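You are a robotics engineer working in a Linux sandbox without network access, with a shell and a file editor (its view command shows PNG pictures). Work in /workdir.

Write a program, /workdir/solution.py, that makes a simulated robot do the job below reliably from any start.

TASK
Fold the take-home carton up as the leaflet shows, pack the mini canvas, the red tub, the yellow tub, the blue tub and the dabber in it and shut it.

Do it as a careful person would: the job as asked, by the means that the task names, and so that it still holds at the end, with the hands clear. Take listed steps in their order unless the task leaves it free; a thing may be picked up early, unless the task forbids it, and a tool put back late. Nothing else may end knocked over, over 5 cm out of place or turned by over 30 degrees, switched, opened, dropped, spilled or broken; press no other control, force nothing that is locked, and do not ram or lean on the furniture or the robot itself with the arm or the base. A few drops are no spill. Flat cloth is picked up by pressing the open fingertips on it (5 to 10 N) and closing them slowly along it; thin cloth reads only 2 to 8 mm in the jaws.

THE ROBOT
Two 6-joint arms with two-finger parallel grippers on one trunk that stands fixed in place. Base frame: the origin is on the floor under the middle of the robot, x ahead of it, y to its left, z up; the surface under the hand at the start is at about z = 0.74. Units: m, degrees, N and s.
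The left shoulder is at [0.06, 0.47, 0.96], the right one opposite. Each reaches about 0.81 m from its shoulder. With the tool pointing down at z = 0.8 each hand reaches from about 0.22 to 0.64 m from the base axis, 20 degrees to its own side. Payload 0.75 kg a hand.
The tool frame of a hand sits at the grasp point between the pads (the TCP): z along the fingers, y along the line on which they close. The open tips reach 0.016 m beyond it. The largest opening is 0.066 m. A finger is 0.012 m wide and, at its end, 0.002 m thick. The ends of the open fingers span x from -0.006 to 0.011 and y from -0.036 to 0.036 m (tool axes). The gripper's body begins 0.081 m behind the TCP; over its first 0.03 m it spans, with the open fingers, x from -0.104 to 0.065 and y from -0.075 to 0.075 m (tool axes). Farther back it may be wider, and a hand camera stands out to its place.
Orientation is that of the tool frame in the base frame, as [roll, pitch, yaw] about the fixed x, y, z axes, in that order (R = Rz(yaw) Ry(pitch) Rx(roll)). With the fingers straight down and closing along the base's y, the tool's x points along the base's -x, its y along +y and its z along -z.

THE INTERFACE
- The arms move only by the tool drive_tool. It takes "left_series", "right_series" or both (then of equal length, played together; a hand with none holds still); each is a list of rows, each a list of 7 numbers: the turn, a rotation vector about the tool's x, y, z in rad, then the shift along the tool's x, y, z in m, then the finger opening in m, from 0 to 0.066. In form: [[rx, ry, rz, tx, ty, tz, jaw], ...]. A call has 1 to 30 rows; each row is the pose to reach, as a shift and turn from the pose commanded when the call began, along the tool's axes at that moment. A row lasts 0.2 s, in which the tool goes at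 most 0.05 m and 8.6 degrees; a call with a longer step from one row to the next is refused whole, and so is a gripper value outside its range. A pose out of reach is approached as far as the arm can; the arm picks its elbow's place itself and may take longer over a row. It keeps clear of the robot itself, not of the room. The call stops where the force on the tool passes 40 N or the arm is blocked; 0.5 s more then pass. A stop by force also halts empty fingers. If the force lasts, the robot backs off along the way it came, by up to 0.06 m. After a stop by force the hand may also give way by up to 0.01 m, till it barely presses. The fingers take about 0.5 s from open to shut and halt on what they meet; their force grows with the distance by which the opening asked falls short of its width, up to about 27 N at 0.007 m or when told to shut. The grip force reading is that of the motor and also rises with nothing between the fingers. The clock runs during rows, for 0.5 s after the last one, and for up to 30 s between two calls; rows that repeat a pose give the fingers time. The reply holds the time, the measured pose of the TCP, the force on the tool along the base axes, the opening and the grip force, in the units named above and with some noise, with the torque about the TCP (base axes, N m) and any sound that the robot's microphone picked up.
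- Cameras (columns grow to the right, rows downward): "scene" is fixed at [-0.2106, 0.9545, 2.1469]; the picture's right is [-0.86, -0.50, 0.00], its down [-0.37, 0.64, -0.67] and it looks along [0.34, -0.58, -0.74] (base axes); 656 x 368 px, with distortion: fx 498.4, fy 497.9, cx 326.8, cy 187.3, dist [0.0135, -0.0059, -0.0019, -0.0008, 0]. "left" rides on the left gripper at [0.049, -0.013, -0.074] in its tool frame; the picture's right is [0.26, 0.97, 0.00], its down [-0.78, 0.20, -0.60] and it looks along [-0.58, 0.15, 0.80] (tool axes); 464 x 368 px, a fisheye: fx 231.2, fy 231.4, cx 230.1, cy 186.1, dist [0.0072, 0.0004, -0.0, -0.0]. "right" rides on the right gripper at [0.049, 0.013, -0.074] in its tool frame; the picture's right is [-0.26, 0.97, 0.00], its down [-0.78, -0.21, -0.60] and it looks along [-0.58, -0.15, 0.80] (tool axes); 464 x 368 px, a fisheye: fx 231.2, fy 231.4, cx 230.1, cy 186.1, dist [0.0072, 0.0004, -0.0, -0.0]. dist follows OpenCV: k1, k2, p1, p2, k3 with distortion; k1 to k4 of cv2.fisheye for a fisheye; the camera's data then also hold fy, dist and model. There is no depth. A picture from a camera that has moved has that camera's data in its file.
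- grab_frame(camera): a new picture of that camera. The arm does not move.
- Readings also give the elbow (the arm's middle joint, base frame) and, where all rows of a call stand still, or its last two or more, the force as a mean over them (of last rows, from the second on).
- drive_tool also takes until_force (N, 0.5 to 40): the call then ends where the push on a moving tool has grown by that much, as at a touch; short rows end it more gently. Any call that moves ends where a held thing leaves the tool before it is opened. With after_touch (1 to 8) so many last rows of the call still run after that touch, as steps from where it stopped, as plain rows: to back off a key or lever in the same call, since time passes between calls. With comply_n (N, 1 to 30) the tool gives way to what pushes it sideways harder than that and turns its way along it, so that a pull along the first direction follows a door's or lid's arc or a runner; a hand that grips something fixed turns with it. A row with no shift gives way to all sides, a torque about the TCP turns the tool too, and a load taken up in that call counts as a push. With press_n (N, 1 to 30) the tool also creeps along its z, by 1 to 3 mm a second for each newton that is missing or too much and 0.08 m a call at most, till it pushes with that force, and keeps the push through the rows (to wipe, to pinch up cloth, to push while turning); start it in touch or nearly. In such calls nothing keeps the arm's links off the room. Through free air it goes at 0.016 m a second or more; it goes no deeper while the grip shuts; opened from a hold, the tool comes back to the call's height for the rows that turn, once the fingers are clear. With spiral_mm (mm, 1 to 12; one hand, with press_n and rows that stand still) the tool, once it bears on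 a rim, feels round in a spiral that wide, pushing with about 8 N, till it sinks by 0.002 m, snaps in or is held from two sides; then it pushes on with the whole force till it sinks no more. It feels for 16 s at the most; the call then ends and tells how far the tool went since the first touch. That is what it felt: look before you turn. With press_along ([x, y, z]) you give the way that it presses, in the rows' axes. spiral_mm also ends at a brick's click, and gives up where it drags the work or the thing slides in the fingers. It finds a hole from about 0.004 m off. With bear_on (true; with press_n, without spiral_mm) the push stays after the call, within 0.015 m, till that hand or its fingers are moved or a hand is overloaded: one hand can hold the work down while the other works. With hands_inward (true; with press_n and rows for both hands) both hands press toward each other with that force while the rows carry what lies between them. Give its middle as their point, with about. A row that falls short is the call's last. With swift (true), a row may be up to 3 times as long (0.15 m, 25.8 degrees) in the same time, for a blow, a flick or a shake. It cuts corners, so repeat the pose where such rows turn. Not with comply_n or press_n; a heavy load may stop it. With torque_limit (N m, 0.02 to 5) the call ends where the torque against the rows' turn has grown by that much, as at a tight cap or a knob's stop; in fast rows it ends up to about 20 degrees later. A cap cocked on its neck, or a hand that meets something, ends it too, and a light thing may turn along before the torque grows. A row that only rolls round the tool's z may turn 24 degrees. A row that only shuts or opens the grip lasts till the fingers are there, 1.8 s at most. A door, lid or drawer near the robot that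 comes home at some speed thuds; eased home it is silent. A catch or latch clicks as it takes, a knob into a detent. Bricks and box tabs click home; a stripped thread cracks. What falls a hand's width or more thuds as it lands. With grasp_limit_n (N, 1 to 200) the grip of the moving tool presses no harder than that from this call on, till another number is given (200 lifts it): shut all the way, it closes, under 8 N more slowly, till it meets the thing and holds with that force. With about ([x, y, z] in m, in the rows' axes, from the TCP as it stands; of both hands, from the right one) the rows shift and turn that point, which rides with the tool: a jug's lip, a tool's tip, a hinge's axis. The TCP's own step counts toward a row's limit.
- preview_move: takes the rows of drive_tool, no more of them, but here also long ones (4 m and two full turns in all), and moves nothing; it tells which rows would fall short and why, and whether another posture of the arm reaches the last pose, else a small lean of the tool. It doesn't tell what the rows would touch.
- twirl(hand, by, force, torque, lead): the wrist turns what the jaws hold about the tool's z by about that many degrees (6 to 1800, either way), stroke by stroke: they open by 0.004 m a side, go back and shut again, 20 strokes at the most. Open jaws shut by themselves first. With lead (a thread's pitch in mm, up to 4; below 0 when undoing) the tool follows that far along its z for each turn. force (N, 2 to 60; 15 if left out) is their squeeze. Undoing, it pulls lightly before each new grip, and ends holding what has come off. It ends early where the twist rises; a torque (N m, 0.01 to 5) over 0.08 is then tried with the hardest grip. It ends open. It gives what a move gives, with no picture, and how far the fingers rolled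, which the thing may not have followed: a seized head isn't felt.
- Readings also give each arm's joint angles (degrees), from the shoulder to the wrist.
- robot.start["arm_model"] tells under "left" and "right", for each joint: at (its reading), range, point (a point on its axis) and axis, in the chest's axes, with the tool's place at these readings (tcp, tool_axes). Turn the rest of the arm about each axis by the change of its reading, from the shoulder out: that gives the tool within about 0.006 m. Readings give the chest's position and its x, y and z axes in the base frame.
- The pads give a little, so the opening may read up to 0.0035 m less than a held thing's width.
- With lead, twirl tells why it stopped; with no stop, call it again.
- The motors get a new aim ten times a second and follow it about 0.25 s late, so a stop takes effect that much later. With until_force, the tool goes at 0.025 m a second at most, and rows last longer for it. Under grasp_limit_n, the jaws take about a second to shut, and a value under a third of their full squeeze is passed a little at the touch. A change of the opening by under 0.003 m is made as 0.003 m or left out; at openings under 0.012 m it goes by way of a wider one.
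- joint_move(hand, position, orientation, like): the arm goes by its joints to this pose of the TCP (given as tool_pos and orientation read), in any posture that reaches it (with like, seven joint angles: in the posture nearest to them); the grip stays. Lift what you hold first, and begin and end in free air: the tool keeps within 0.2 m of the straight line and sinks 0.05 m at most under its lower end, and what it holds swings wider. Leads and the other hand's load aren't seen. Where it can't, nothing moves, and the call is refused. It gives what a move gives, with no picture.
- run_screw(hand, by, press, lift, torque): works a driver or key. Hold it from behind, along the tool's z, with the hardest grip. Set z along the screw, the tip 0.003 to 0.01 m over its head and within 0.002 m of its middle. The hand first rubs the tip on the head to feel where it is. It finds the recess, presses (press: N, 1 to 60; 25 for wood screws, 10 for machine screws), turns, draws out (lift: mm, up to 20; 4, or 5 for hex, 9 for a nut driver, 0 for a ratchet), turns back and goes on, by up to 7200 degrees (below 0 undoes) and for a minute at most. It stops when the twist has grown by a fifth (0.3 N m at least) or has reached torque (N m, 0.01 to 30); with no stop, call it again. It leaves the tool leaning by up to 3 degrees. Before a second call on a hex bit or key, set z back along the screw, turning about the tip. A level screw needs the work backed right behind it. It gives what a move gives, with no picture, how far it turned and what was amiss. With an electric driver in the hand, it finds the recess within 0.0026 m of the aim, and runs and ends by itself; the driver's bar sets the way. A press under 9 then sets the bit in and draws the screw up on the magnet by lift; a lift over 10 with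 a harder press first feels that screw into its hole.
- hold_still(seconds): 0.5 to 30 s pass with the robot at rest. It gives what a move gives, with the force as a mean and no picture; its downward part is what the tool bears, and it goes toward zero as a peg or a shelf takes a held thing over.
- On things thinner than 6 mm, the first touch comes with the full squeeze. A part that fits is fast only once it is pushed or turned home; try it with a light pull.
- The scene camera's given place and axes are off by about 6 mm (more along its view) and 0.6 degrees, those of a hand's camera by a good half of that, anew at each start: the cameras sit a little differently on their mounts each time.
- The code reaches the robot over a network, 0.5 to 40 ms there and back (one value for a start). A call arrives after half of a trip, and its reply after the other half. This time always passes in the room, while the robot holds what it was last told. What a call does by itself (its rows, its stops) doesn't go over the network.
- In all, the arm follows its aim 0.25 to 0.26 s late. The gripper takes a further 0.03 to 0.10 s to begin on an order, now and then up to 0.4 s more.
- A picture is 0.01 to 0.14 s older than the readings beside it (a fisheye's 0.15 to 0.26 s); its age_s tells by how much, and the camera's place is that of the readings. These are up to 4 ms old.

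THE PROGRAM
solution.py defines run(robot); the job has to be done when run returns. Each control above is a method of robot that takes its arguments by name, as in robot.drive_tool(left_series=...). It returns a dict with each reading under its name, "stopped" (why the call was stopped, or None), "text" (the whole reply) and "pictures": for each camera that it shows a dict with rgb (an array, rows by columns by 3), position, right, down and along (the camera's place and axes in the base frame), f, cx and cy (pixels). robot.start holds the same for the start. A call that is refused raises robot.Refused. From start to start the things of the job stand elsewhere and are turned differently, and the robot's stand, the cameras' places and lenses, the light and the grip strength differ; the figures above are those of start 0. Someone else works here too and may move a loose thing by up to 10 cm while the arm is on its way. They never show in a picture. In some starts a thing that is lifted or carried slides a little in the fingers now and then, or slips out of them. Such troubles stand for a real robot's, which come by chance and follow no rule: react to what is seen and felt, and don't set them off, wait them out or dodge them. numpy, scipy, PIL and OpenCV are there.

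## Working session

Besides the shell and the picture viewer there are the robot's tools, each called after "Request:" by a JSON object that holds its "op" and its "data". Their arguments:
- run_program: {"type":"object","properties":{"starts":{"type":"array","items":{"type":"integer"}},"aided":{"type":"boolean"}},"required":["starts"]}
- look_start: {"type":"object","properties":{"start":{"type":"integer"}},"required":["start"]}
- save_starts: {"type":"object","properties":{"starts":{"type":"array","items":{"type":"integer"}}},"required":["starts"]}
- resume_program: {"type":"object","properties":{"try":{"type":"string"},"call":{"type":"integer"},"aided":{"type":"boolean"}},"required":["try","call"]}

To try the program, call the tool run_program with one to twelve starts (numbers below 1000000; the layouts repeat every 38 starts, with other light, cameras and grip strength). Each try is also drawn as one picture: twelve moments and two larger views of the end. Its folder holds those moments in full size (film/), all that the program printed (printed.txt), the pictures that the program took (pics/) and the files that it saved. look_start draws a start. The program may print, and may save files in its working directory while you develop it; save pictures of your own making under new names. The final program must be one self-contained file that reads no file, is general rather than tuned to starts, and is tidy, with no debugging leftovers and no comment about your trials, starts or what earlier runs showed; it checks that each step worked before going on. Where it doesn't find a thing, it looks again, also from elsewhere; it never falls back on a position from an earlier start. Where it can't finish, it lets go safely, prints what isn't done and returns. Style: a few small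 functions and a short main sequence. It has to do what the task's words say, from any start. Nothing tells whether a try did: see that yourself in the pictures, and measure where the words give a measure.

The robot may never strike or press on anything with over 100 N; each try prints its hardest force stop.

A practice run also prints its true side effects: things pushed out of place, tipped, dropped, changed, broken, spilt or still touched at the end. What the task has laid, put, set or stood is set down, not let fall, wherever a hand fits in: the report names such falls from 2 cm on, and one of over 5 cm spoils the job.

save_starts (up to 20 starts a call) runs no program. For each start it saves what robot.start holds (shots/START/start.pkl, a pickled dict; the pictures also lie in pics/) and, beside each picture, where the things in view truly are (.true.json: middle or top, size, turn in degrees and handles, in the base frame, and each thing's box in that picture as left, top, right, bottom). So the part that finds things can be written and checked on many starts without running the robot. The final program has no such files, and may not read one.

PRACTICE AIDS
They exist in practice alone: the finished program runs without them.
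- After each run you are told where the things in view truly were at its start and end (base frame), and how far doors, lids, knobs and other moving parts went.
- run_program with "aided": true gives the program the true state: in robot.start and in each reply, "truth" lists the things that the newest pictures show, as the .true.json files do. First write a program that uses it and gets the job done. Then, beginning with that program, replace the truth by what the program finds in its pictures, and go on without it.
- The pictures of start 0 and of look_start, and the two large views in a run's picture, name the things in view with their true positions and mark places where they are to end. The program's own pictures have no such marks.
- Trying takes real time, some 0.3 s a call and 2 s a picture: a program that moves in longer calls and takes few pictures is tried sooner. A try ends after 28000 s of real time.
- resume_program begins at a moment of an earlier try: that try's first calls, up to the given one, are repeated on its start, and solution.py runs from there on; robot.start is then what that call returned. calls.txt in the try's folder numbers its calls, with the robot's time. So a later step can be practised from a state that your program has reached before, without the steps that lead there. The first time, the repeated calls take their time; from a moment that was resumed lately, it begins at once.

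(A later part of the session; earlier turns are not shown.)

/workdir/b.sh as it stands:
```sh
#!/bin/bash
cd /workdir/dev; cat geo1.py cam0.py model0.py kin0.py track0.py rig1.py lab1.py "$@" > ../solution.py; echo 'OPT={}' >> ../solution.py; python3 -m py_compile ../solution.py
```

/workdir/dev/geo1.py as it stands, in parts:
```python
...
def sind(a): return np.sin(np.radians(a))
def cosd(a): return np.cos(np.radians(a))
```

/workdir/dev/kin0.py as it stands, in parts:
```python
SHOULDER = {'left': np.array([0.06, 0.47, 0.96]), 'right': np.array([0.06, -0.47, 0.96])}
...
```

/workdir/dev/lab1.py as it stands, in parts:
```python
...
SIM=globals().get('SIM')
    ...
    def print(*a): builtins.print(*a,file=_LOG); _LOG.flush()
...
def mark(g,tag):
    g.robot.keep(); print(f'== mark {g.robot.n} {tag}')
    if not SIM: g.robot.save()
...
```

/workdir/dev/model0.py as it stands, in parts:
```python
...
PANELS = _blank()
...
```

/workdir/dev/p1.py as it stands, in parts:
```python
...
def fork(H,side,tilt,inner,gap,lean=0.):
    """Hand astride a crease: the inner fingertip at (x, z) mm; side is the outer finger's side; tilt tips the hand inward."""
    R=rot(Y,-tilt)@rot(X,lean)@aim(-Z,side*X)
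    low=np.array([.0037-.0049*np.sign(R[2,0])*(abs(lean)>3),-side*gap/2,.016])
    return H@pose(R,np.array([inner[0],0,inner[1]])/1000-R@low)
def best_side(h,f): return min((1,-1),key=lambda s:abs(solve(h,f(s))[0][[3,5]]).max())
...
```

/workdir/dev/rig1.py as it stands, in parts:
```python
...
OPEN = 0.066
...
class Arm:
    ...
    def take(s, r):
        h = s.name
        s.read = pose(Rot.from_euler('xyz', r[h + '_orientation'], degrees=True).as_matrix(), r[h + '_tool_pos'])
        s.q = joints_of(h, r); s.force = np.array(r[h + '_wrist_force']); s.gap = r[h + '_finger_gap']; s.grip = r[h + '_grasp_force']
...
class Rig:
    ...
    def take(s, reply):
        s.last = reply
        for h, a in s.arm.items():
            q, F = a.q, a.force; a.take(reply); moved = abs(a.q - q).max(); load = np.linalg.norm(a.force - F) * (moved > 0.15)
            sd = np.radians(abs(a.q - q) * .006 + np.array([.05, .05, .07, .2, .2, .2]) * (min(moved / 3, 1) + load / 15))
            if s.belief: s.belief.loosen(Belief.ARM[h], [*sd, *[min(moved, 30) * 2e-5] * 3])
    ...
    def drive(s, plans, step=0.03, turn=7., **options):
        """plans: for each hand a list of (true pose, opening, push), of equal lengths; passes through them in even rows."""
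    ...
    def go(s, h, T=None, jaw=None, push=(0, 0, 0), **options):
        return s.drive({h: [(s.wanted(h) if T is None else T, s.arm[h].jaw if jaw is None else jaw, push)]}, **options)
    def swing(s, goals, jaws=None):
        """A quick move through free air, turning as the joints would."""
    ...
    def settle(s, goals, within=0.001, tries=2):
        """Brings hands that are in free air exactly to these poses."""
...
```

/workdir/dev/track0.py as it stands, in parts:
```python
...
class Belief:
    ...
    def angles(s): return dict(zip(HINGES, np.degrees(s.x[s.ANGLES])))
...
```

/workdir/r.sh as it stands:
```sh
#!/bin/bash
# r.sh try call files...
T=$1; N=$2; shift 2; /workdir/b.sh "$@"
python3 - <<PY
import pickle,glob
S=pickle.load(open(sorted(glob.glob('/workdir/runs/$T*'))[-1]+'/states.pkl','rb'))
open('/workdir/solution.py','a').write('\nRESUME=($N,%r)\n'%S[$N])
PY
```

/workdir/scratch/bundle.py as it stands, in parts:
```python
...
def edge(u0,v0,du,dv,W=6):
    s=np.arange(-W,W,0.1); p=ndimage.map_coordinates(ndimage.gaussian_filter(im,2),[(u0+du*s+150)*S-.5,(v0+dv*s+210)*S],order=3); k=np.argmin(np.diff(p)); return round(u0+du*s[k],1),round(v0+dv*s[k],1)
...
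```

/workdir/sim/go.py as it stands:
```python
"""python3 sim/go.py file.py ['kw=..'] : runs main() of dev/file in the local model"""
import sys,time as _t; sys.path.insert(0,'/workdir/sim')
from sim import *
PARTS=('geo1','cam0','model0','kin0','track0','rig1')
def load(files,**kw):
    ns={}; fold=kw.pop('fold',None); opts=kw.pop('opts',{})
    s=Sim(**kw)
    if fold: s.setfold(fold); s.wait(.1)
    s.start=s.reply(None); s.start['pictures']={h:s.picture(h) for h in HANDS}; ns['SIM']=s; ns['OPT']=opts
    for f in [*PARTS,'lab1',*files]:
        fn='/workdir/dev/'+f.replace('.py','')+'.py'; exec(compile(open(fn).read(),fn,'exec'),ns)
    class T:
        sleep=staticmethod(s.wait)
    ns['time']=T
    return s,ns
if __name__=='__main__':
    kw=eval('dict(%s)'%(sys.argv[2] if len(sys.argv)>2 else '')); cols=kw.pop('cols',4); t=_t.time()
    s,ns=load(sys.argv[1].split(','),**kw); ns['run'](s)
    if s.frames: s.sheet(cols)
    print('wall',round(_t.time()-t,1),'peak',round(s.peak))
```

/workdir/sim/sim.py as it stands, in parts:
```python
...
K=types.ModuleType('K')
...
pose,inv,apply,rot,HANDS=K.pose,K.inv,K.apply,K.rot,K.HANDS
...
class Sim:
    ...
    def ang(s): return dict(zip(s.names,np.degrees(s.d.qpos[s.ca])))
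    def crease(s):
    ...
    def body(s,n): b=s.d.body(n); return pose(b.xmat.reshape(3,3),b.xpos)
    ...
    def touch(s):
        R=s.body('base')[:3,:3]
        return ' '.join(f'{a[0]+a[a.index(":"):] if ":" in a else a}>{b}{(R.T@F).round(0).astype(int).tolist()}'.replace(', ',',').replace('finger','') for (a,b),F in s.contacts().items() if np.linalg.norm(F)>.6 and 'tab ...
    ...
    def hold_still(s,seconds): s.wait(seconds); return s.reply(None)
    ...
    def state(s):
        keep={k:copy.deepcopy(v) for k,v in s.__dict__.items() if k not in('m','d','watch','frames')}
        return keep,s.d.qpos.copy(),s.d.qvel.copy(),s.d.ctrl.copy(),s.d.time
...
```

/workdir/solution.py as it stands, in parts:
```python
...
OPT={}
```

```bash
cd /workdir; cat > dev/p4.py <<'EOF'
def rim(L,th): return np.array([L*cosd(th)+1.4*sind(th),L*sind(th)-1.4-1.4*cosd(th)])
def compass(L,d,b,th):
    """Tilt, opening and lever of a hand with one tip d inside the crease, the other finger b past the flap's edge."""
    e=rim(L,th)+[d,0]; w=np.sqrt(max(e@e-b*b,1)); t=np.degrees(np.arctan2(e[1],e[0])-np.arctan2(b,w))
    if th<t+85: return t,w-.092*b,L
    e=rim(L-b,th)+[d,0]; return np.degrees(np.arctan2(e[1],e[0])),np.hypot(*e),L-b
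def plan_stroke(L,th0,top,tmax=44,rmin=16,m=6):
    best=None
    for d in np.arange(7,58,2.):
        e=rim(L,th0)+[d,0]; t0=-2.7 if th0<6 else -1; most=e[1]*cosd(t0)-e[0]*sind(t0)
        for b in np.arange(most,min(most-.1,8),-2):
            if compass(L,d,b,th0)[1]+m>66: continue
            th=th0
            while th<top:
                t,w,r=compass(L,d,b,th+2); e=rim(L,th+2)+[d,0]
                if t>tmax or r<rmin or e[0]*cosd(t)+e[1]*sind(t)<4: break
                th+=2
            score=min(th,top)+(L-b)*.2*(th>100)+b*.2*(th<=100)-d*.1*(th<=100)
            if not best or score>best[0]: best=score,d,b,min(th,top)
    return best[1:]
class Fork:
    def __init__(s,g,h,n,v,L,lean=0,side=None):
        s.g,s.h,s.n,s.v,s.L=g,h,n,v,L; s.H=crease(g,n,v/1000); s.a=g.arm[h]
        s.lean=lean*np.sign(s.H[:3,1]@(s.H[:3,3]-SHOULDER[h]))
        s.sd=side or best_side(h,lambda k:fork(s.H,k,20,(-5,0),OPEN,s.lean))
    def at(s,tilt,inner,gap): return fork(s.H,s.sd,tilt,inner,gap/1000,s.lean)
    def see(s,tag): s.g.see(s.h,tag); s.H=crease(s.g,s.n,s.v/1000); return s.g.belief.angles()[s.n]
    def come(s):
        g=s.g; g.swing({s.h:s.at(-2.7,(-8,45),66)},{s.h:OPEN}); return s.see('high')
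    def stroke(s,top=178,N=15,S=12,m=6,log=3,hold=0,tmax=44):
        g,h,L=s.g,s.h,s.L; th=g.belief.angles()[s.n]; d,b,top=plan_stroke(L,th,top,tmax); print(f'plan from {th:.0f} d {d} b {b:.1f} top {top:.0f}')
        t0,w,_=compass(L,d,b,th); w0=min(66,w+m)
        T=s.at(t0,(-d,5),w0); g.go(h,T,w0/1000); g.settle({h:T},tries=1); s.see('low')
        g.drive({h:[(s.at(t0,(-d,z),w0),w0/1000,(0,0,-k*N)) for z,k in((3,0),(0,.3),(0,1),(0,1))]}); g.state('pressed',h)
        seq=[(s.at(t0,(-d,0),w),(w-5)/1000,(0,0,-N))]*2
        for k in np.linspace(0,1,13)[1:]**1.2:
            a=th+(top-th)*k; t,w,r=compass(L,d,b,a); f=300/r*min(1,(a-th)/(16+th*.8))
            seq.append((s.at(t,(-d,0),w),max(0,w-(5 if a<t+85 else 1+f/4))/1000,(0,0,-N+f*min(0,cosd(a))*.7+3)))
        g.drive({h:seq[:2]},grasp_limit_n=S); g.state('squeezed',h)
        for i in range(2,14,12//log): g.drive({h:seq[i:i+12//log]}); g.state('roll',h)
        if hold: g.take(g.robot.hold_still(seconds=hold)); g.state('held',h)
        s.see('top'); g.state('top',h)
        back=[]
        for a in np.linspace(top,top*.45-8,4)[1:]:
            t,w,r=compass(L,d,b,max(a,th)); back.append((s.at(t,(-d,0),min(66,w+3)),min(66,w+3)/1000,(0,0,-5)))
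        g.drive({h:back+[(s.at(t,(-d,6),66),OPEN,(0,0,0))]}); th=s.see('free'); g.state('free',h); return th
EOF
cat > dev/f4.py <<'EOF'
def main(g):
    f=Fork(g,'right',OPT.get('n','sideL'),OPT.get('v',-30),48.5,OPT.get('lean',0))
    if SIM: f.come()
    for k in range(4):
        th=f.stroke(S=20,hold=8*(k==0)); mark(g,'stroke')
        if th>85: break
EOF
python3 sim/go.py p1,p4,f4 "C=(.43,-.072,3),off=1,edge=.22,mu_f=1.,My=.3,cols=8,fold=dict(sideL=20)" | cut -c1-170
```

```text
 see right high 0.97 err [ 0.1 -1.4  1.5] [ 2.8  3.2 -1.2] off by [ 0.   0.  -0.5]
plan from 20 d 15.0 b 15.1 top 78
 see right low 0.93 err [-0.  -1.4  1.4] [ 2.6  3.1 -1.4] off by [ 0.   0.2 -0.2]
#6 pressed t=5.5 | r [-109 -30  2] e[1 0 -0] F[-2 -3 21] gap 65.0/0 | sideL=20 | [0.43, -0.072, 0.742] 3 0
       r:m>base[3,4,-26] 
#7 squeezed t=6.4 | r [-108 -30  2] e[-1 0 -0] F[-4 -5 22] gap 56.3/8 | sideL=20 | [0.431, -0.072, 0.742] 3 0
       r:p>sideL[9,-1,-3] r:m>base[-7,3,-14] 
#8 roll t=7.7 | r [-107 -30  8] e[-1 0 -0] F[-4 -4 18] gap 54.4/7 | sideL=35 | [0.431, -0.072, 0.741] 3 0
       r:p>sideL[9,1,-1] r:m>base[-7,0,-11] 
#9 roll t=9.0 | r [-112 -29  14] e[-2 1 -0] F[-3 -4 17] gap 49.5/1 | sideL=30 | [0.439, -0.07, 0.741] 4 0
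       r:p>sideL[5,0,0] r:m>base[-3,1,-13] 
#10 roll t=10.3 | r [-105 -30  19] e[-1 1 -1] F[-3 -3 16] gap 43.1/0 | sideL=20 | [0.439, -0.069, 0.742] 4 0
       r:m>base[1,0,-11] 
#11 held t=18.3 | r [-105 -30  19] e[-1 1 -1] F[-2 -2 15] gap 43.0/0 | sideL=20 | [0.439, -0.069, 0.742] 4 0
       r:m>base[0,0,-13] 
 see right top 0.95 err [-0.7 -1.6  1. ] [ 1.2  0.  -5.6] off by [-0.1  0.1 -0.4]
#12 top t=18.5 | r [-105 -30  19] e[-1 1 -1] F[-2 -2 15] gap 43.0/0 | sideL=20 | [0.439, -0.069, 0.742] 4 0
       r:m>base[0,0,-13] 
 see right free 0.93 err [-0.2 -1.4  1.1] [ 2.8  2.4 -1.8] off by [-0.   0.2 -0.1]
#14 free t=20.9 | r [-118 -31  12] e[-3 -0 1] F[3 5 -7] gap 66.0/0 | sideL=20 | [0.445, -0.067, 0.741] 4 0
        
== mark 14 stroke
plan from 20 d 15.0 b 15.0 top 78
 see right low 0.93 err [-0.1 -1.4  1.1] [ 2.5  3.2 -1.3] off by [-0.   0.1 -0.1]
#17 pressed t=23.1 | r [-110 -30  2] e[-1 -0 -0] F[-2 -2 22] gap 65.2/0 | sideL=20 | [0.445, -0.067, 0.741] 4 0
       r:m>base[2,2,-21] 
#18 squeezed t=24.0 | r [-108 -32  2] e[-2 -0 0] F[-5 -5 23] gap 56.2/7 | sideL=20 | [0.445, -0.066, 0.742] 4 0
       r:p>sideL[8,1,-3] r:m>base[-5,1,-14] 
#19 roll t=25.3 | r [-106 -31  8] e[-2 -0 0] F[-4 -5 18] gap 54.3/6 | sideL=36 | [0.445, -0.066, 0.742] 4 0
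       r:p>sideL[9,1,-1] r:m>base[-6,1,-12] 
#20 roll t=26.6 | r [-110 -30  15] e[-2 0 0] F[-4 -4 17] gap 50.2/3 | sideL=39 | [0.451, -0.065, 0.742] 5 0
       r:p>sideL[8,0,0] r:m>base[-6,2,-13] 
#21 roll t=27.9 | r [-105 -30  19] e[-2 1 -0] F[-3 -3 16] gap 43.1/0 | sideL=20 | [0.453, -0.064, 0.742] 5 0
       r:m>base[1,1,-12] qr[41, 68, 42, 27, 107, -54] 
 see right top 0.95 err [-0.8 -1.5  0.7] [ 0.7  0.2 -5.5] off by [-0.1  0.1 -0.3]
#22 top t=28.1 | r [-106 -31  19] e[-2 1 -0] F[-3 -3 16] gap 43.1/0 | sideL=20 | [0.453, -0.064, 0.742] 5 0
       r:m>base[1,1,-12] qr[41, 68, 42, 27, 107, -54] 
 see right free 0.93 err [-0.3 -1.5  1.5] [ 2.5  1.6 -1.9] off by [-0.   0.2 -0.1]
#24 free t=30.5 | r [-119 -31  12] e[-2 -0 1] F[4 4 -7] gap 66.0/0 | sideL=20 | [0.459, -0.061, 0.741] 6 0
        
== mark 24 stroke
plan from 20 d 15.0 b 14.9 top 78
 see right low 0.92 err [-0.2 -1.4  1.7] [ 2.3  2.2 -1.4] off by [-0.   0.2 -0.1]
#27 pressed t=32.7 | r [-110 -30  2] e[-1 -0 -0] F[-2 -3 22] gap 65.2/0 | sideL=20 | [0.459, -0.061, 0.741] 6 0
       r:m>base[2,2,-20] 
#28 squeezed t=33.6 | r [-108 -30  2] e[-2 -0 0] F[-6 -5 22] gap 56.1/6 | sideL=21 | [0.459, -0.061, 0.742] 6 0
       r:p>sideL[8,1,-2] r:m>base[-5,1,-15] 
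#29 roll t=34.9 | r [-107 -30  8] e[-2 -0 0] F[-4 -4 18] gap 54.2/6 | sideL=36 | [0.459, -0.061, 0.742] 6 0
       r:p>sideL[8,-1,0] r:m>base[-6,2,-13] 
#30 roll t=36.2 | r [-106 -31  15] e[-2 0 0] F[-4 -4 16] gap 50.5/4 | sideL=51 | [0.462, -0.06, 0.741] 6 0
       r:p>sideL[6,-1,3] r:m>base[-5,1,-5] 
   !! None ['right hand out of reach: row 3 joint 1 at its end [ 41.  70.  40.  23. 104. -54.]']
#31 roll t=37.3 | r [-111 -32  17] e[0 0 0] F[4 3 -2] gap 45.6/0 | sideL=24 | [0.47, -0.057, 0.742] 6 0
       r:m>base[-1,0,-3] 
 see right top 0.92 err [-0.7 -1.6  0.3] [ 1.9  0.9 -4.9] off by [-0.1  0.1 -0.4]
#32 top t=37.5 | r [-111 -31  17] e[0 0 0] F[4 3 -2] gap 45.5/0 | sideL=24 | [0.47, -0.057, 0.742] 6 0
       r:m>base[-1,0,-3] 
 see right free 0.94 err [-0.1 -1.5  0.9] [ 2.9  2.5 -2.2] off by [ 0.   0.1 -0.4]
#34 free t=39.5 | r [-121 -32  11] e[-4 -1 -0] F[4 4 -7] gap 66.0/0 | sideL=24 | [0.477, -0.053, 0.741] 7 0
        
== mark 34 stroke
plan from 24 d 17.0 b 18.1 top 84
 see right low 0.95 err [-0.1 -1.5  1.1] [ 2.8  2.9 -1.7] off by [ 0.   0.1 -0.3]
#38 pressed t=42.4 | r [-108 -30  2] e[-1 1 -0] F[-5 -5 22] gap 65.5/0 | sideL=24 | [0.477, -0.053, 0.742] 7 0
       r:m>base[3,2,-18] 
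#39 squeezed t=43.3 | r [-106 -30  2] e[-1 1 -0] F[-6 -5 22] gap 56.7/7 | sideL=24 | [0.477, -0.053, 0.742] 7 0
       r:p>sideL[8,0,-3] r:m>base[-5,2,-14] 
#40 roll t=44.6 | r [-105 -30  8] e[-2 1 -0] F[-4 -4 17] gap 53.9/5 | sideL=39 | [0.477, -0.052, 0.742] 7 0
       r:p>sideL[7,-2,-1] r:m>base[-5,3,-12] 
#41 roll t=45.9 | r [-109 -29  14] e[-3 1 -0] F[-4 -3 16] gap 49.5/4 | sideL=44 | [0.483, -0.05, 0.741] 8 0
       r:p>sideL[8,-1,-1] r:m>base[-5,3,-11] 
   !! None ['right hand out of reach: row 2 joint 1 at its end [ 41.  70.  37.  20. 102. -56.]']
#42 roll t=46.7 | r [-112 -31  14] e[0 0 0] F[4 3 -2] gap 45.5/0 | sideL=24 | [0.488, -0.048, 0.741] 8 0
       r:m>base[-1,0,-3] 
 see right top 0.92 err [-0.7 -1.6  0.5] [ 1.8  1.4 -4.5] off by [-0.1  0.1 -0.3]
#43 top t=47.0 | r [-113 -30  14] e[0 0 0] F[4 3 -2] gap 45.5/0 | sideL=24 | [0.488, -0.048, 0.742] 8 0
       r:m>base[-1,0,-3] 
 see right free 0.94 err [-0.3 -1.5  1. ] [ 2.3  2.3 -2.1] off by [ 0.   0.1 -0.4]
#45 free t=48.9 | r [-120 -31  11] e[-4 0 0] F[4 4 -7] gap 66.0/0 | sideL=24 | [0.495, -0.045, 0.741] 9 0
        
== mark 45 stroke
== mark 45 end
wall 14.5 peak 24
```

```bash
cd /workdir; cat > scratch/w.py <<'EOF'
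import sys; sys.path.insert(0,'/workdir/sim')
from go import *
kw=eval('dict(%s)'%sys.argv[2]); t0,t1=kw.pop('win'); n=kw.pop('n','sideL'); h=kw.pop('h','right'); cols=kw.pop('cols',6)
s,ns=load(sys.argv[1].split(','),**kw)
def watch(s):
    if t0<=s.d.time<=t1:
        par,hp,a,_=K.PANELS[n]; o=np.cross([0,0,1],a); H=s.body(par)@pose(np.column_stack([o,np.cross([0,0,1],o),[0,0,1]]),hp+[0,0,.0014])
        T=inv(H)@s.body(h); gap=s.d.qpos[s.qa[h]+6:s.qa[h]+8].sum()
        print(f'   t {s.d.time:.1f} th {s.ang()[n]:.1f} tips',*[(apply(T,[.0037,k*gap/2,.016])*1000).round(1) for k in(-1,1)],'tilt %.1f'%np.degrees(np.arctan2(T[0,2],-T[2,2])),s.body('base')[:3,3].round(4),s.touch())
    if s.d.time>t1+.5: raise SystemExit
s.watch=watch; ns['run'](s)
EOF
python3 scratch/w.py p1,p4,f4 "C=(.43,-.072,3),off=1,edge=.22,mu_f=1.,My=.3,cols=8,fold=dict(sideL=20),win=(6.3,10)" | cut -c1-190
```

```text
 see right high 0.97 err [ 0.1 -1.4  1.5] [ 2.8  3.2 -1.2] off by [ 0.   0.  -0.5]
plan from 20 d 15.0 b 15.1 top 78
 see right low 0.93 err [-0.  -1.4  1.4] [ 2.6  3.1 -1.4] off by [ 0.   0.2 -0.2]
#6 pressed t=5.5 | r [-109 -30  2] e[1 0 -0] F[-2 -3 21] gap 65.0/0 | sideL=20 | [0.43, -0.072, 0.742] 3 0
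       r:m>base[3,4,-26] 
#7 squeezed t=6.4 | r [-108 -30  2] e[-1 0 -0] F[-4 -5 22] gap 56.3/8 | sideL=20 | [0.431, -0.072, 0.742] 3 0
       r:p>sideL[9,-1,-3] r:m>base[-7,3,-14] 
   t 6.4 th 20.1 tips [-11.9  30.4  -0. ] [44.4 30.3 -0.9] tilt -0.9 [ 0.4309 -0.0717  0.7401] r:p>sideL[9,-1,-3] r:m>base[-7,3,-14]
   t 6.5 th 20.1 tips [-11.9  30.4  -0. ] [44.4 30.3 -0.9] tilt -0.9 [ 0.4309 -0.0717  0.7401] r:p>sideL[8,-1,-3] r:m>base[-7,3,-14]
   t 6.6 th 20.4 tips [-11.9  30.4  -0. ] [44.4 30.3 -0.7] tilt -0.7 [ 0.4309 -0.0717  0.7401] r:p>sideL[9,-2,-3] r:m>base[-8,3,-12]
   t 6.7 th 21.4 tips [-11.9  30.4   0. ] [44.3 30.3  0.1] tilt 0.1 [ 0.4309 -0.0717  0.7401] r:p>sideL[9,-1,-2] r:m>base[-7,2,-11]
   t 6.8 th 22.9 tips [-11.9  30.4   0. ] [44.1 30.3  1.2] tilt 1.2 [ 0.4309 -0.0717  0.7401] r:p>sideL[10,-1,-3] r:m>base[-8,2,-10]
   t 6.9 th 24.6 tips [-11.9  30.3   0.1] [43.9 30.3  2.5] tilt 2.5 [ 0.4309 -0.0717  0.7401] r:p>sideL[9,-1,-2] r:m>base[-8,2,-10]
   t 7.0 th 26.5 tips [-11.8  30.3   0.1] [43.7 30.3  4. ] tilt 4.0 [ 0.4309 -0.0717  0.7401] r:p>sideL[10,2,-3] r:m>base[-9,-1,-10]
   t 7.1 th 28.5 tips [-11.8  30.3   0.2] [43.3 30.3  5.5] tilt 5.5 [ 0.4309 -0.0717  0.74  ] r:p>sideL[10,-1,-2] r:m>base[-8,2,-11]
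   t 7.2 th 30.6 tips [-11.8  30.3   0.3] [42.9 30.3  7.1] tilt 7.1 [ 0.4309 -0.0717  0.7401] r:p>sideL[11,2,-3] r:m>base[-9,-1,-10]
   t 7.3 th 32.8 tips [-11.8  30.3   0.3] [42.4 30.3  8.7] tilt 8.8 [ 0.4309 -0.0717  0.7401] r:p>sideL[10,2,-2] r:m>base[-8,-1,-11]
   t 7.4 th 34.5 tips [-11.8  30.3   0.4] [42.  30.3 10. ] tilt 10.1 [ 0.4309 -0.0717  0.7401] r:p>sideL[10,-1,-2] r:m>base[-7,2,-12]
   t 7.5 th 35.0 tips [-11.7  30.3   0.4] [41.9 30.3 10.3] tilt 10.5 [ 0.4309 -0.0717  0.74  ] r:p>sideL[9,-1,-1] r:m>base[-7,2,-11]
   t 7.6 th 35.2 tips [-11.7  30.3   0.4] [41.8 30.3 10.4] tilt 10.6 [ 0.4309 -0.0717  0.7401] r:p>sideL[9,2,-1] r:m>base[-7,0,-11]
#8 roll t=7.7 | r [-107 -30  8] e[-1 0 -0] F[-4 -4 18] gap 54.4/7 | sideL=35 | [0.431, -0.072, 0.741] 3 0
       r:p>sideL[9,1,-1] r:m>base[-7,0,-11] 
   t 7.7 th 35.2 tips [-11.7  30.3   0.4] [41.8 30.3 10.5] tilt 10.7 [ 0.4309 -0.0717  0.7401] r:p>sideL[9,-1,-1] r:m>base[-7,2,-11]
   t 7.8 th 35.2 tips [-11.7  30.3   0.4] [41.8 30.3 10.5] tilt 10.7 [ 0.4309 -0.0717  0.7401] r:p>sideL[9,1,-1] r:m>base[-7,0,-11]
   t 7.9 th 33.9 tips [-10.7  30.4   0.3] [42.4 30.3 10.6] tilt 11.0 [ 0.4314 -0.0716  0.7403] r:p>sideL[4,0,3] r:m>base[-6,0,-6]
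   t 8.0 th 34.2 tips [-9.4 30.4  0.5] [42.5 30.4 11.9] tilt 12.4 [ 0.4321 -0.0714  0.7401] r:p>sideL[7,2,0] r:m>base[-5,0,-13]
   t 8.1 th 36.3 tips [-9.4 30.4  0.5] [41.9 30.3 13.4] tilt 14.1 [ 0.4321 -0.0714  0.7401] r:p>sideL[9,2,-1] r:m>base[-7,0,-12]
   t 8.2 th 38.6 tips [-9.4 30.4  0.6] [41.2 30.3 15.1] tilt 16.0 [ 0.4321 -0.0714  0.7401] r:p>sideL[9,2,0] r:m>base[-6,0,-13]
   t 8.3 th 41.0 tips [-9.4 30.4  0.7] [40.3 30.3 16.7] tilt 17.9 [ 0.4321 -0.0714  0.7401] r:p>sideL[11,3,-1] r:m>base[-8,-1,-12]
   t 8.4 th 43.2 tips [-9.4 30.4  0.8] [39.5 30.3 18.3] tilt 19.7 [ 0.4322 -0.0714  0.74  ] r:p>sideL[11,3,-1] r:m>base[-8,0,-14]
   t 8.5 th 37.4 tips [-5.3 30.5  0.8] [41.6 30.4 19.5] tilt 21.7 [ 0.4353 -0.0705  0.7401] r:p>sideL[9,0,0] r:m>base[-6,2,-12]
   t 8.6 th 27.9 tips [-2.3 30.6  0.9] [43.1 30.3 20.8] tilt 23.7 [ 0.4385 -0.0695  0.7401] r:p>sideL[5,0,0] r:m>base[-3,1,-13]
   t 8.7 th 29.6 tips [-2.3 30.6  0.9] [42.4 30.3 22.1] tilt 25.3 [ 0.4385 -0.0695  0.7401] r:p>sideL[5,0,0] r:m>base[-3,1,-13]
   t 8.8 th 30.2 tips [-2.3 30.6  1. ] [42.2 30.3 22.6] tilt 25.9 [ 0.4386 -0.0695  0.7401] r:p>sideL[5,0,0] r:m>base[-3,1,-13]
   t 8.9 th 30.2 tips [-2.3 30.6  1. ] [42.2 30.3 22.6] tilt 26.0 [ 0.4386 -0.0695  0.7401] r:p>sideL[5,0,0] r:m>base[-3,1,-13]
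#9 roll t=9.0 | r [-112 -29  14] e[-2 1 -0] F[-3 -4 17] gap 49.5/1 | sideL=30 | [0.439, -0.07, 0.741] 4 0
       r:p>sideL[5,0,0] r:m>base[-3,1,-13] 
   t 9.0 th 30.3 tips [-2.3 30.6  1. ] [42.1 30.3 22.7] tilt 26.0 [ 0.4386 -0.0695  0.7401] r:p>sideL[5,0,0] r:m>base[-3,1,-13]
   t 9.1 th 30.3 tips [-2.3 30.6  1. ] [42.1 30.3 22.7] tilt 26.1 [ 0.4386 -0.0695  0.7401] r:p>sideL[5,0,0] r:m>base[-3,1,-13]
   t 9.2 th 30.7 tips [-2.3 30.6  1. ] [41.9 30.3 23. ] tilt 26.5 [ 0.4386 -0.0695  0.7401] r:p>sideL[8,0,-1] r:m>base[-7,1,-11]
   t 9.3 th 32.4 tips [-2.3 30.6  1. ] [41.2 30.3 24.2] tilt 28.0 [ 0.4386 -0.0695  0.7401] r:p>sideL[9,0,-1] r:m>base[-7,1,-11]
   t 9.4 th 20.5 tips [-1.5 30.6  1.1] [38.4 30.3 24.1] tilt 29.9 [ 0.4391 -0.0693  0.7402] r:m>base[1,1,-12]
   t 9.5 th 19.9 tips [-1.6 30.6  1.2] [37.3 30.3 25.6] tilt 32.1 [ 0.4391 -0.0693  0.7402] r:m>base[1,1,-12]
   t 9.6 th 19.9 tips [-1.6 30.6  1.2] [35.3 30.3 26.4] tilt 34.2 [ 0.4391 -0.0693  0.7402] r:m>base[1,1,-12]
   t 9.7 th 19.9 tips [-1.7 30.6  1.3] [34.1 30.3 27.8] tilt 36.5 [ 0.4391 -0.0693  0.7402] r:m>base[1,1,-12]
   t 9.8 th 19.9 tips [-1.7 30.6  1.4] [32.  30.3 28.4] tilt 38.7 [ 0.439  -0.0693  0.7402] r:m>base[1,1,-12]
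   t 9.9 th 19.9 tips [-1.8 30.6  1.4] [30.7 30.4 29.7] tilt 41.1 [ 0.439  -0.0693  0.7402] r:m>base[1,1,-12]
#10 roll t=10.3 | r [-105 -30  19] e[-1 1 -1] F[-3 -3 16] gap 43.1/0 | sideL=20 | [0.439, -0.069, 0.742] 4 0
       r:m>base[1,0,-11] 
```

```bash
cd /workdir; cat >> dev/p4.py <<'EOF'
    def squeeze(s,top=135,N=6,log=True,hold=0):
        g,h,L=s.g,s.h,s.L; th=g.belief.angles()[s.n]; w0=rim(L,th)[0]+3+6; e=L*sind(th)
        T=s.at(0,(-4,5),w0); g.go(h,T,w0/1000); g.settle({h:T},.002,1); s.see('low')
        g.go(h,s.at(0,(-3,0),w0),None,(0,0,-N),grasp_limit_n=200); g.state('down',h); seq=[]
        for t in np.linspace(0,1,9)[1:]:
            w=L*cosd(th)*(1-t); phi=np.degrees(np.arctan2(e,w)); tau=(top-90)*min(1,t*1.2)*.5; r=L-np.hypot(e,w); A=phi+tau
            seq.append((s.at(tau,(r*cosd(A)-3,r*sind(A)-1),w+3),max(0,w-5)/1000,(0,0,-N)))
        for tau in ((top-90)*.75,top-90): A=90+tau; seq.append((s.at(tau,(r*cosd(A)-2,r*sind(A)-2),3),0,(0,0,-4)))
        for x in ([seq[:2],seq[2:4],seq[4:6],seq[6:8],seq[8:]] if log else [seq]): g.drive({h:x}); g.state('squeeze',h)
        if hold: g.take(g.robot.hold_still(seconds=hold)); g.state('held',h)
        s.see('top')
        g.go(h,s.at(-10,(r*cosd(80)-3,r),3),0); g.go(h,s.at(-10,(-12,r+5),40),.04); th=s.see('free'); g.state('free',h); return th
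EOF
sed -i 's/(0,0,-N+f\*min(0,cosd(a))\*.7+3)/(0,0,-N+f*min(0,cosd(a))*.7)/; s/((3,0),(0,.3),(0,1),(0,1))/((3,0),(0,.3),(0,.6),(0,.6))/; s/seq=\[(s.at(t0,(-d,0),w),(w-5)\/1000,(0,0,-N))\]\*2/seq=[(s.at(t0,(-d,0),w),(w-9)\/1000,(0,0,-N*.7))]*2/; s/w-(5 if a<t+85/w-(9 if a<t+85/; s/for d in np.arange(7,58,2.)/for d in (np.arange(7,58,2.) if th0>45 else [5])/' dev/p4.py
cat > dev/f4.py <<'EOF'
def main(g):
    f=Fork(g,'right',OPT.get('n','sideL'),OPT.get('v',-30),48.5,OPT.get('lean',0))
    if SIM: f.come()
    f.stroke(S=11,N=18,hold=8,tmax=38); mark(g,'stroke')
    f.squeeze(top=130); mark(g,'squeeze')
    f.stroke(S=16,N=16,tmax=42); mark(g,'stroke')
EOF
python3 sim/go.py p1,p4,f4 "C=(.43,-.072,3),off=1,edge=.22,mu_f=1.,My=.3,cols=6,fold=dict(sideL=20)" | cut -c1-170
```

```text
 see right high 0.97 err [ 0.1 -1.4  1.5] [ 2.8  3.2 -1.2] off by [ 0.   0.  -0.5]
plan from 20 d 5 b 14.9 top 62
 see right low 0.92 err [ 0.1 -1.4  1.5] [ 2.6  3.1 -1.5] off by [ 0.   0.1 -0.2]
#6 pressed t=5.5 | r [-114 -30  2] e[0 -0 -0] F[-3 -4 17] gap 55.2/0 | sideL=20 | [0.43, -0.072, 0.741] 3 0
       r:m>base[2,1,-15] 
#7 squeezed t=6.4 | r [-114 -30  2] e[-1 -0 0] F[-4 -5 20] gap 44.3/11 | sideL=19 | [0.432, -0.072, 0.742] 3 0
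       r:p>sideL[12,-1,-4] r:m>sideL[-10,2,-11] 
#8 roll t=7.7 | r [-114 -30  6] e[-1 -0 -0] F[-4 -5 24] gap 44.1/11 | sideL=29 | [0.432, -0.072, 0.741] 3 0
       r:p>sideL[13,2,-4] r:m>sideL[-11,0,-16] 
#9 roll t=9.0 | r [-112 -30  12] e[-1 -0 -0] F[-4 -4 24] gap 43.4/11 | sideL=43 | [0.432, -0.072, 0.741] 3 0
       r:p>sideL[15,-1,-5] r:m>base[-4,2,-8] r:m>sideL[-9,1,-6] 
#10 roll t=10.3 | r [-109 -30  17] e[-2 0 -0] F[-4 -4 23] gap 42.8/11 | sideL=58 | [0.432, -0.072, 0.741] 3 0
       r:p>sideL[15,1,-10] r:m>base[0,0,-2] r:m>sideL[-13,0,-7] 
#11 held t=18.3 | r [-108 -31  17] e[-1 0 0] F[-3 -4 23] gap 42.7/11 | sideL=59 | [0.432, -0.071, 0.741] 3 0
       r:p>sideL[15,1,-9] r:m>base[1,0,-1] r:m>sideL[-14,1,-7] 
 see right top 0.94 err [-0.6 -1.6  0.8] [ 1.6  0.7 -5.1] off by [-0.3  0.1 -0.3]
#12 top t=18.5 | r [-109 -31  17] e[-1 0 0] F[-3 -4 23] gap 42.7/11 | sideL=59 | [0.432, -0.071, 0.742] 3 0
       r:p>sideL[14,0,-9] r:m>base[0,0,0] r:m>sideL[-13,0,-8] 
 see right free 0.94 err [ 0.1 -1.4  1.2] [ 3.   4.1 -1.6] off by [ 0.3  0.1 -0.4]
#14 free t=20.7 | r [-122 -31  8] e[-1 -0 0] F[3 5 -8] gap 66.0/0 | sideL=28 | [0.435, -0.07, 0.741] 3 0
        
== mark 14 stroke
 see right low 0.95 err [ 0.1 -1.5  1.1] [ 2.8  4.  -1.9] off by [ 0.   0.  -0.7]
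#17 down t=22.3 | r [-114 -32  2] e[0 -1 -0] F[-2 -3 11] gap 52.2/0 | sideL=28 | [0.435, -0.07, 0.742] 3 0
       r:m>base[2,2,-11] 
#18 squeeze t=23.2 | r [-116 -32  12] e[-0 0 2] F[-4 -5 13] gap 29.8/10 | sideL=38 | [0.438, -0.068, 0.742] 3 0
       r:p>sideL[11,2,-2] r:m>sideL[-10,-1,-6] 
#19 squeeze t=24.1 | r [-119 -31  21] e[-0 1 2] F[-3 -4 13] gap 20.3/15 | sideL=42 | [0.444, -0.065, 0.742] 4 0
       r:p>sideL[17,-2,2] r:m>sideL[-16,3,-9] 
#20 squeeze t=25.0 | r [-120 -32  29] e[-4 3 2] F[-4 -3 11] gap 12.6/27 | sideL=46 | [0.452, -0.062, 0.742] 4 0
       r:p>sideL[28,3,-1] r:m>sideL[-28,-3,0] 
#21 squeeze t=25.9 | r [-121 -33  30] e[-7 6 4] F[-5 -2 12] gap 12.1/27 | sideL=47 | [0.466, -0.058, 0.742] 4 0
       r:p>sideL[29,-9,0] r:m>sideL[-29,9,-1] 
#22 squeeze t=27.2 | r [-112 -32  37] e[-3 6 16] F[-4 -2 16] gap 12.1/27 | sideL=62 | [0.468, -0.058, 0.742] 4 0
       r:p>sideL[42,1,0] r:m>sideL[-40,0,-13] 
 see right top 0.93 err [-0.7 -1.4  0.4] [ 1.3  0.8 -5.6] off by [-0.2  0.1 -0.6]
 see right free 0.96 err [-0.1 -1.4  1.6] [ 2.4  3.6 -0.7] off by [ 0.3  0.3 -0.2]
#26 free t=30.5 | r [-137 -30  31] e[-0 0 0] F[5 4 -7] gap 40.0/0 | sideL=30 | [0.504, -0.048, 0.741] 7 0
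        
== mark 26 squeeze
plan from 30 d 5 b 22.3 top 76
 see right low 0.95 err [-0.3 -1.5  1.6] [ 2.9  2.1 -1.4] off by [ 0.3  0.1 -0.1]
#30 pressed t=33.6 | r [-113 -31  2] e[-1 -1 0] F[-4 -5 16] gap 51.2/0 | sideL=30 | [0.504, -0.048, 0.742] 7 0
       r:m>base[2,2,-13] 
#31 squeezed t=34.5 | r [-112 -32  3] e[-1 -1 1] F[-5 -5 18] gap 39.5/12 | sideL=31 | [0.505, -0.047, 0.742] 7 0
       r:p>sideL[13,1,-6] r:m>sideL[-11,1,-7] 
#32 roll t=35.8 | r [-111 -32  7] e[-1 -1 1] F[-4 -4 22] gap 39.0/13 | sideL=42 | [0.505, -0.047, 0.742] 7 0
       r:p>sideL[15,-2,-9] r:m>sideL[-13,5,-9] 
#33 roll t=37.1 | r [-108 -32  12] e[-1 -1 0] F[-4 -4 21] gap 38.5/16 | sideL=58 | [0.505, -0.047, 0.742] 7 0
       r:p>sideL[16,1,-14] r:m>sideL[-14,1,-3] qr[42, 64, 42, 15, 95, -56] 
   !! None ['right hand out of reach: row 1 joint 1 at its end [ 42.  70.  38.  16.  97. -55.]']
#34 roll t=37.7 | r [-114 -31  17] e[0 0 0] F[3 2 1] gap 35.7/8 | sideL=45 | [0.512, -0.045, 0.741] 7 0
       r:p>sideL[10,-6,-2] r:m>sideL[-10,5,-1] qr[42, 64, 41, 15, 96, -56] 
 see right top 0.90 err [-0.6 -1.6  0.9] [ 2.5  0.1 -4.3] off by [-0.3  0.1 -0.4]
#35 top t=37.9 | r [-114 -32  17] e[0 0 0] F[3 3 1] gap 35.9/8 | sideL=45 | [0.512, -0.045, 0.741] 7 0
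       r:p>sideL[9,0,-2] r:m>sideL[-9,0,-3] qr[42, 64, 41, 15, 96, -56] 
 see right free 0.93 err [-0.2 -1.4  1.2] [ 2.7  2.6 -1.7] off by [ 0.3  0.1 -0.3]
#37 free t=40.1 | r [-125 -32  3] e[-2 -2 -5] F[4 4 -7] gap 66.0/0 | sideL=30 | [0.515, -0.044, 0.741] 7 0
        
== mark 37 stroke
== mark 37 end
wall 10.3 peak 26
```

```bash
cd /workdir; sed -i 's/for d in (np.arange(7,58,2.) if th0>45 else \[5\])/for d in (np.arange(7,58,2.) if th0>27 else [7])/' dev/p4.py
cat > dev/f4.py <<'EOF'
def main(g):
    f=Fork(g,'right',OPT.get('n','sideL'),OPT.get('v',-40),48.5,OPT.get('lean',15))
    if SIM: f.come()
    for k in range(5):
        th=f.stroke(S=10 if k<1 else 13,N=18,hold=6*(k==0),tmax=42,log=2); mark(g,'stroke')
        if th>80: break
EOF
python3 sim/go.py p1,p4,f4 "C=(.43,-.072,3),off=1,edge=.22,mu_f=1.,My=.3,cols=6,fold=dict(sideL=20)" | cut -c1-170
```

```text
 see right high 0.94 err [-0.1 -1.4  1.5] [ 2.   2.6 -1.2] off by [ 0.   0.1 -0.2]
plan from 20 d 7 b 14.9 top 68
 see right low 0.94 err [-0.2 -1.3  1.5] [ 1.7  2.4 -1.4] off by [-0.   0.2 -0.1]
#6 pressed t=5.5 | r [-113 -36  4] e[-0 -0 0] F[-3 -4 18] gap 57.0/0 | sideL=20 | [0.43, -0.072, 0.742] 3 0
       r:m>base[4,4,-22] 
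#7 squeezed t=6.4 | r [-112 -36  4] e[-1 -0 0] F[-5 -6 21] gap 48.6/10 | sideL=20 | [0.431, -0.072, 0.742] 3 0
       r:p>sideL[11,-1,-4] r:m>base[-9,4,-12] 
#8 roll t=8.1 | r [-112 -37  11] e[-2 -0 -0] F[-4 -5 25] gap 44.8/10 | sideL=35 | [0.433, -0.071, 0.742] 3 0
       r:p>sideL[13,-2,-4] r:m>base[-11,4,-16] 
#9 roll t=9.8 | r [-108 -36  20] e[-2 -0 1] F[-4 -4 24] gap 44.1/10 | sideL=57 | [0.434, -0.071, 0.742] 3 0
       r:p>sideL[15,1,-9] r:m>base[1,1,-2] r:m>sideL[-14,0,-8] 
#10 held t=15.8 | r [-108 -36  20] e[-2 0 1] F[-4 -4 24] gap 44.2/10 | sideL=57 | [0.434, -0.071, 0.742] 3 0
       r:p>sideL[15,1,-9] r:m>base[1,0,-2] r:m>sideL[-14,0,-9] 
 see right top 0.92 err [-0.9 -1.3  0.7] [ 0.8  0.2 -5.6] off by [-0.2  0.2 -0.2]
#11 top t=16.0 | r [-108 -36  20] e[-2 0 1] F[-4 -4 24] gap 44.2/10 | sideL=57 | [0.434, -0.071, 0.742] 3 0
       r:p>sideL[15,1,-9] r:m>base[1,0,-2] r:m>sideL[-14,0,-9] 
 see right free 0.93 err [-0.3 -1.3  1.3] [ 1.7  2.5 -1.6] off by [ 0.2  0.2 -0. ]
#13 free t=18.4 | r [-123 -35  11] e[-1 0 0] F[4 5 -8] gap 66.0/0 | sideL=27 | [0.438, -0.069, 0.741] 4 0
        
== mark 13 stroke
plan from 27 d 17.0 b 20.6 top 85
 see right low 0.95 err [-0.3 -1.4  1.4] [ 1.4  2.7 -1.7] off by [-0.1  0.3 -0.4]
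#16 pressed t=20.6 | r [-107 -37  3] e[-0 -1 -0] F[-5 -6 19] gap 64.1/0 | sideL=27 | [0.438, -0.069, 0.742] 4 0
       r:m>base[3,3,-16] 
#17 squeezed t=21.5 | r [-108 -38  3] e[-1 -1 -0] F[-6 -6 22] gap 51.4/7 | sideL=26 | [0.441, -0.068, 0.742] 4 0
       r:p>sideL[9,-1,-4] r:m>base[-6,4,-12] 
#18 roll t=23.2 | r [-107 -38  11] e[-3 -1 -1] F[-5 -6 25] gap 47.4/8 | sideL=46 | [0.442, -0.068, 0.742] 4 0
       r:p>sideL[11,-1,-6] r:m>base[-8,3,-14] 
#19 roll t=24.9 | r [-107 -37  19] e[-5 -1 1] F[-5 -5 24] gap 42.9/13 | sideL=62 | [0.448, -0.066, 0.742] 5 0
       r:p>sideL[16,1,-14] r:m>sideL[-12,2,-6] 
 see right top 0.94 err [-0.9 -1.4  0.9] [ 0.6 -0.1 -5.7] off by [-0.2  0.2 -0.1]
#20 top t=25.1 | r [-107 -37  19] e[-5 -1 1] F[-6 -5 24] gap 42.9/13 | sideL=62 | [0.448, -0.066, 0.742] 5 0
       r:p>sideL[16,1,-14] r:m>sideL[-12,1,-6] 
 see right free 0.93 err [-0.4 -1.3  1.3] [ 2.   2.1 -1.7] off by [0.2 0.2 0.1]
#22 free t=27.5 | r [-118 -37  11] e[-2 -0 0] F[4 5 -8] gap 66.0/0 | sideL=29 | [0.456, -0.062, 0.741] 6 0
        
== mark 22 stroke
plan from 30 d 19.0 b 22.6 top 92
 see right low 0.94 err [-0.4 -1.4  1.3] [ 1.8  2.3 -1.8] off by [-0.   0.3 -0.2]
#26 pressed t=30.4 | r [-105 -38  3] e[1 -2 -0] F[-5 -6 19] gap 64.9/0 | sideL=29 | [0.456, -0.062, 0.742] 6 0
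       r:m>base[3,3,-16] 
#27 squeezed t=31.3 | r [-107 -38  3] e[-0 -2 -0] F[-6 -6 21] gap 51.4/4 | sideL=29 | [0.46, -0.061, 0.742] 6 0
       r:p>sideL[6,0,-3] r:m>base[-3,3,-13] 
#28 roll t=33.0 | r [-107 -37  12] e[-2 -2 -0] F[-6 -5 25] gap 46.2/4 | sideL=50 | [0.462, -0.06, 0.742] 7 0
       r:p>sideL[8,1,-3] r:m>base[-5,2,-17] 
#29 roll t=34.7 | r [-106 -38  20] e[-5 -1 1] F[-6 -5 24] gap 42.6/13 | sideL=65 | [0.468, -0.058, 0.742] 7 0
       r:p>sideL[15,1,-15] r:m>sideL[-11,2,-5] 
 see right top 0.91 err [-1.  -1.3  0.6] [ 0.8  0.1 -5.8] off by [-0.1  0.2 -0.1]
#30 top t=35.0 | r [-106 -38  20] e[-5 -1 1] F[-6 -5 24] gap 42.6/13 | sideL=65 | [0.468, -0.058, 0.742] 7 0
       r:p>sideL[15,2,-15] r:m>sideL[-11,1,-5] 
 see right free 0.92 err [-0.4 -1.4  1. ] [ 2.5  2.3 -2. ] off by [ 0.3  0.2 -0.1]
#32 free t=37.3 | r [-119 -38  11] e[-1 -1 -0] F[5 5 -8] gap 66.0/0 | sideL=31 | [0.48, -0.052, 0.741] 8 0
        
== mark 32 stroke
plan from 31 d 19.0 b 23.6 top 93
 see right low 0.94 err [-0.4 -1.4  1. ] [ 2.3  2.5 -2. ] off by [ 0.   0.3 -0.3]
#35 pressed t=39.5 | r [-105 -36  3] e[-0 -1 -0] F[-6 -5 18] gap 64.2/0 | sideL=31 | [0.48, -0.052, 0.742] 8 0
       r:m>base[3,3,-15] 
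#36 squeezed t=40.4 | r [-106 -35  3] e[-1 -1 -0] F[-7 -5 20] gap 50.7/4 | sideL=31 | [0.483, -0.051, 0.742] 9 0
       r:p>sideL[6,0,-3] r:m>base[-3,2,-12] 
#37 roll t=42.1 | r [-106 -36  11] e[-2 -1 -1] F[-6 -4 24] gap 45.3/4 | sideL=51 | [0.485, -0.05, 0.742] 9 0
       r:p>sideL[8,1,-4] r:m>base[-5,1,-16] 
   !! None ['right hand out of reach: row 6 joint 1 at its end [ 35.  70.  44.  31.  96. -60.]']
#38 roll t=43.7 | r [-112 -36  22] e[0 0 0] F[3 2 2] gap 35.0/6 | sideL=46 | [0.497, -0.046, 0.741] 9 0
       r:p>sideL[19,-13,-5] r:m>sideL[-16,11,-26] 
 see right top 0.91 err [-0.8 -0.9  0.6] [-0.3 -0.2 -5.6] off by [ 0.1  0.4 -0.4]
#39 top t=43.9 | r [-117 -37  22] e[-0 0 -0] F[3 2 1] gap 34.3/4 | sideL=41 | [0.499, -0.045, 0.741] 9 0
       r:p>sideL[6,1,0] r:m>sideL[-6,-1,-5] 
 see right free 0.95 err [-0.4 -1.3  0.9] [ 1.9  2.  -2. ] off by [0.3 0.2 0. ]
#41 free t=46.1 | r [-121 -38  5] e[-5 -1 -7] F[5 4 -7] gap 66.0/0 | sideL=31 | [0.508, -0.04, 0.741] 10 0
        
== mark 41 stroke
plan from 31 d 19.0 b 23.6 top 93
 see right low 0.92 err [-0.4 -1.4  0.9] [ 1.5  2.6 -2.2] off by [-0.   0.2 -0.3]
#45 pressed t=49.0 | r [-105 -38  3] e[-0 -2 -0] F[-7 -5 19] gap 64.2/0 | sideL=31 | [0.508, -0.039, 0.742] 10 0
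       r:m>base[4,2,-14] 
#46 squeezed t=49.9 | r [-108 -36  4] e[-1 -2 0] F[-7 -5 21] gap 50.5/3 | sideL=30 | [0.512, -0.038, 0.742] 11 0
       r:p>sideL[5,0,-3] r:m>base[-2,2,-13] 
#47 roll t=51.6 | r [-105 -36  12] e[-3 -2 -0] F[-6 -4 24] gap 46.1/7 | sideL=53 | [0.512, -0.038, 0.742] 11 0
       r:p>sideL[11,0,-7] r:m>base[-7,2,-13] 
   !! None ['right hand out of reach: row 4 joint 1 at its end [ 35.  71.  40.  27.  94. -63.]']
#48 roll t=52.7 | r [-115 -37  18] e[0 0 0] F[4 2 -0] gap 38.6/4 | sideL=40 | [0.525, -0.033, 0.741] 11 0
       r:p>sideL[5,2,-1] r:m>sideL[-5,-2,-1] 
 see right top 0.88 err [-0.8 -1.3  0.4] [ 0.9  0.6 -5. ] off by [-0.   0.4 -0.4]
#49 top t=53.0 | r [-116 -38  18] e[-0 0 0] F[4 2 -0] gap 38.2/3 | sideL=38 | [0.526, -0.033, 0.741] 11 0
       r:p>sideL[4,0,0] r:m>sideL[-4,0,-5] 
   !! None ['right hand out of reach: row 1 joint 1 at its end [ 36.  71.  33.  26.  96. -62.]']
 see right free 0.96 err [-0.9 -1.3  0.4] [ 1.   0.8 -4.9] off by [-0.1  0.3 -0.4]
#51 free t=53.9 | r [-115 -39  16] e[0 0 0] F[5 3 -3] gap 51.8/0 | sideL=31 | [0.526, -0.032, 0.742] 11 0
       r:m>base[-1,0,-3] 
== mark 51 stroke
== mark 51 end
wall 19.1 peak 30
```

```bash
cd /workdir; ./r.sh 019_start15 43 p1.py p4.py f4.py
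```

```text
(no output)
```

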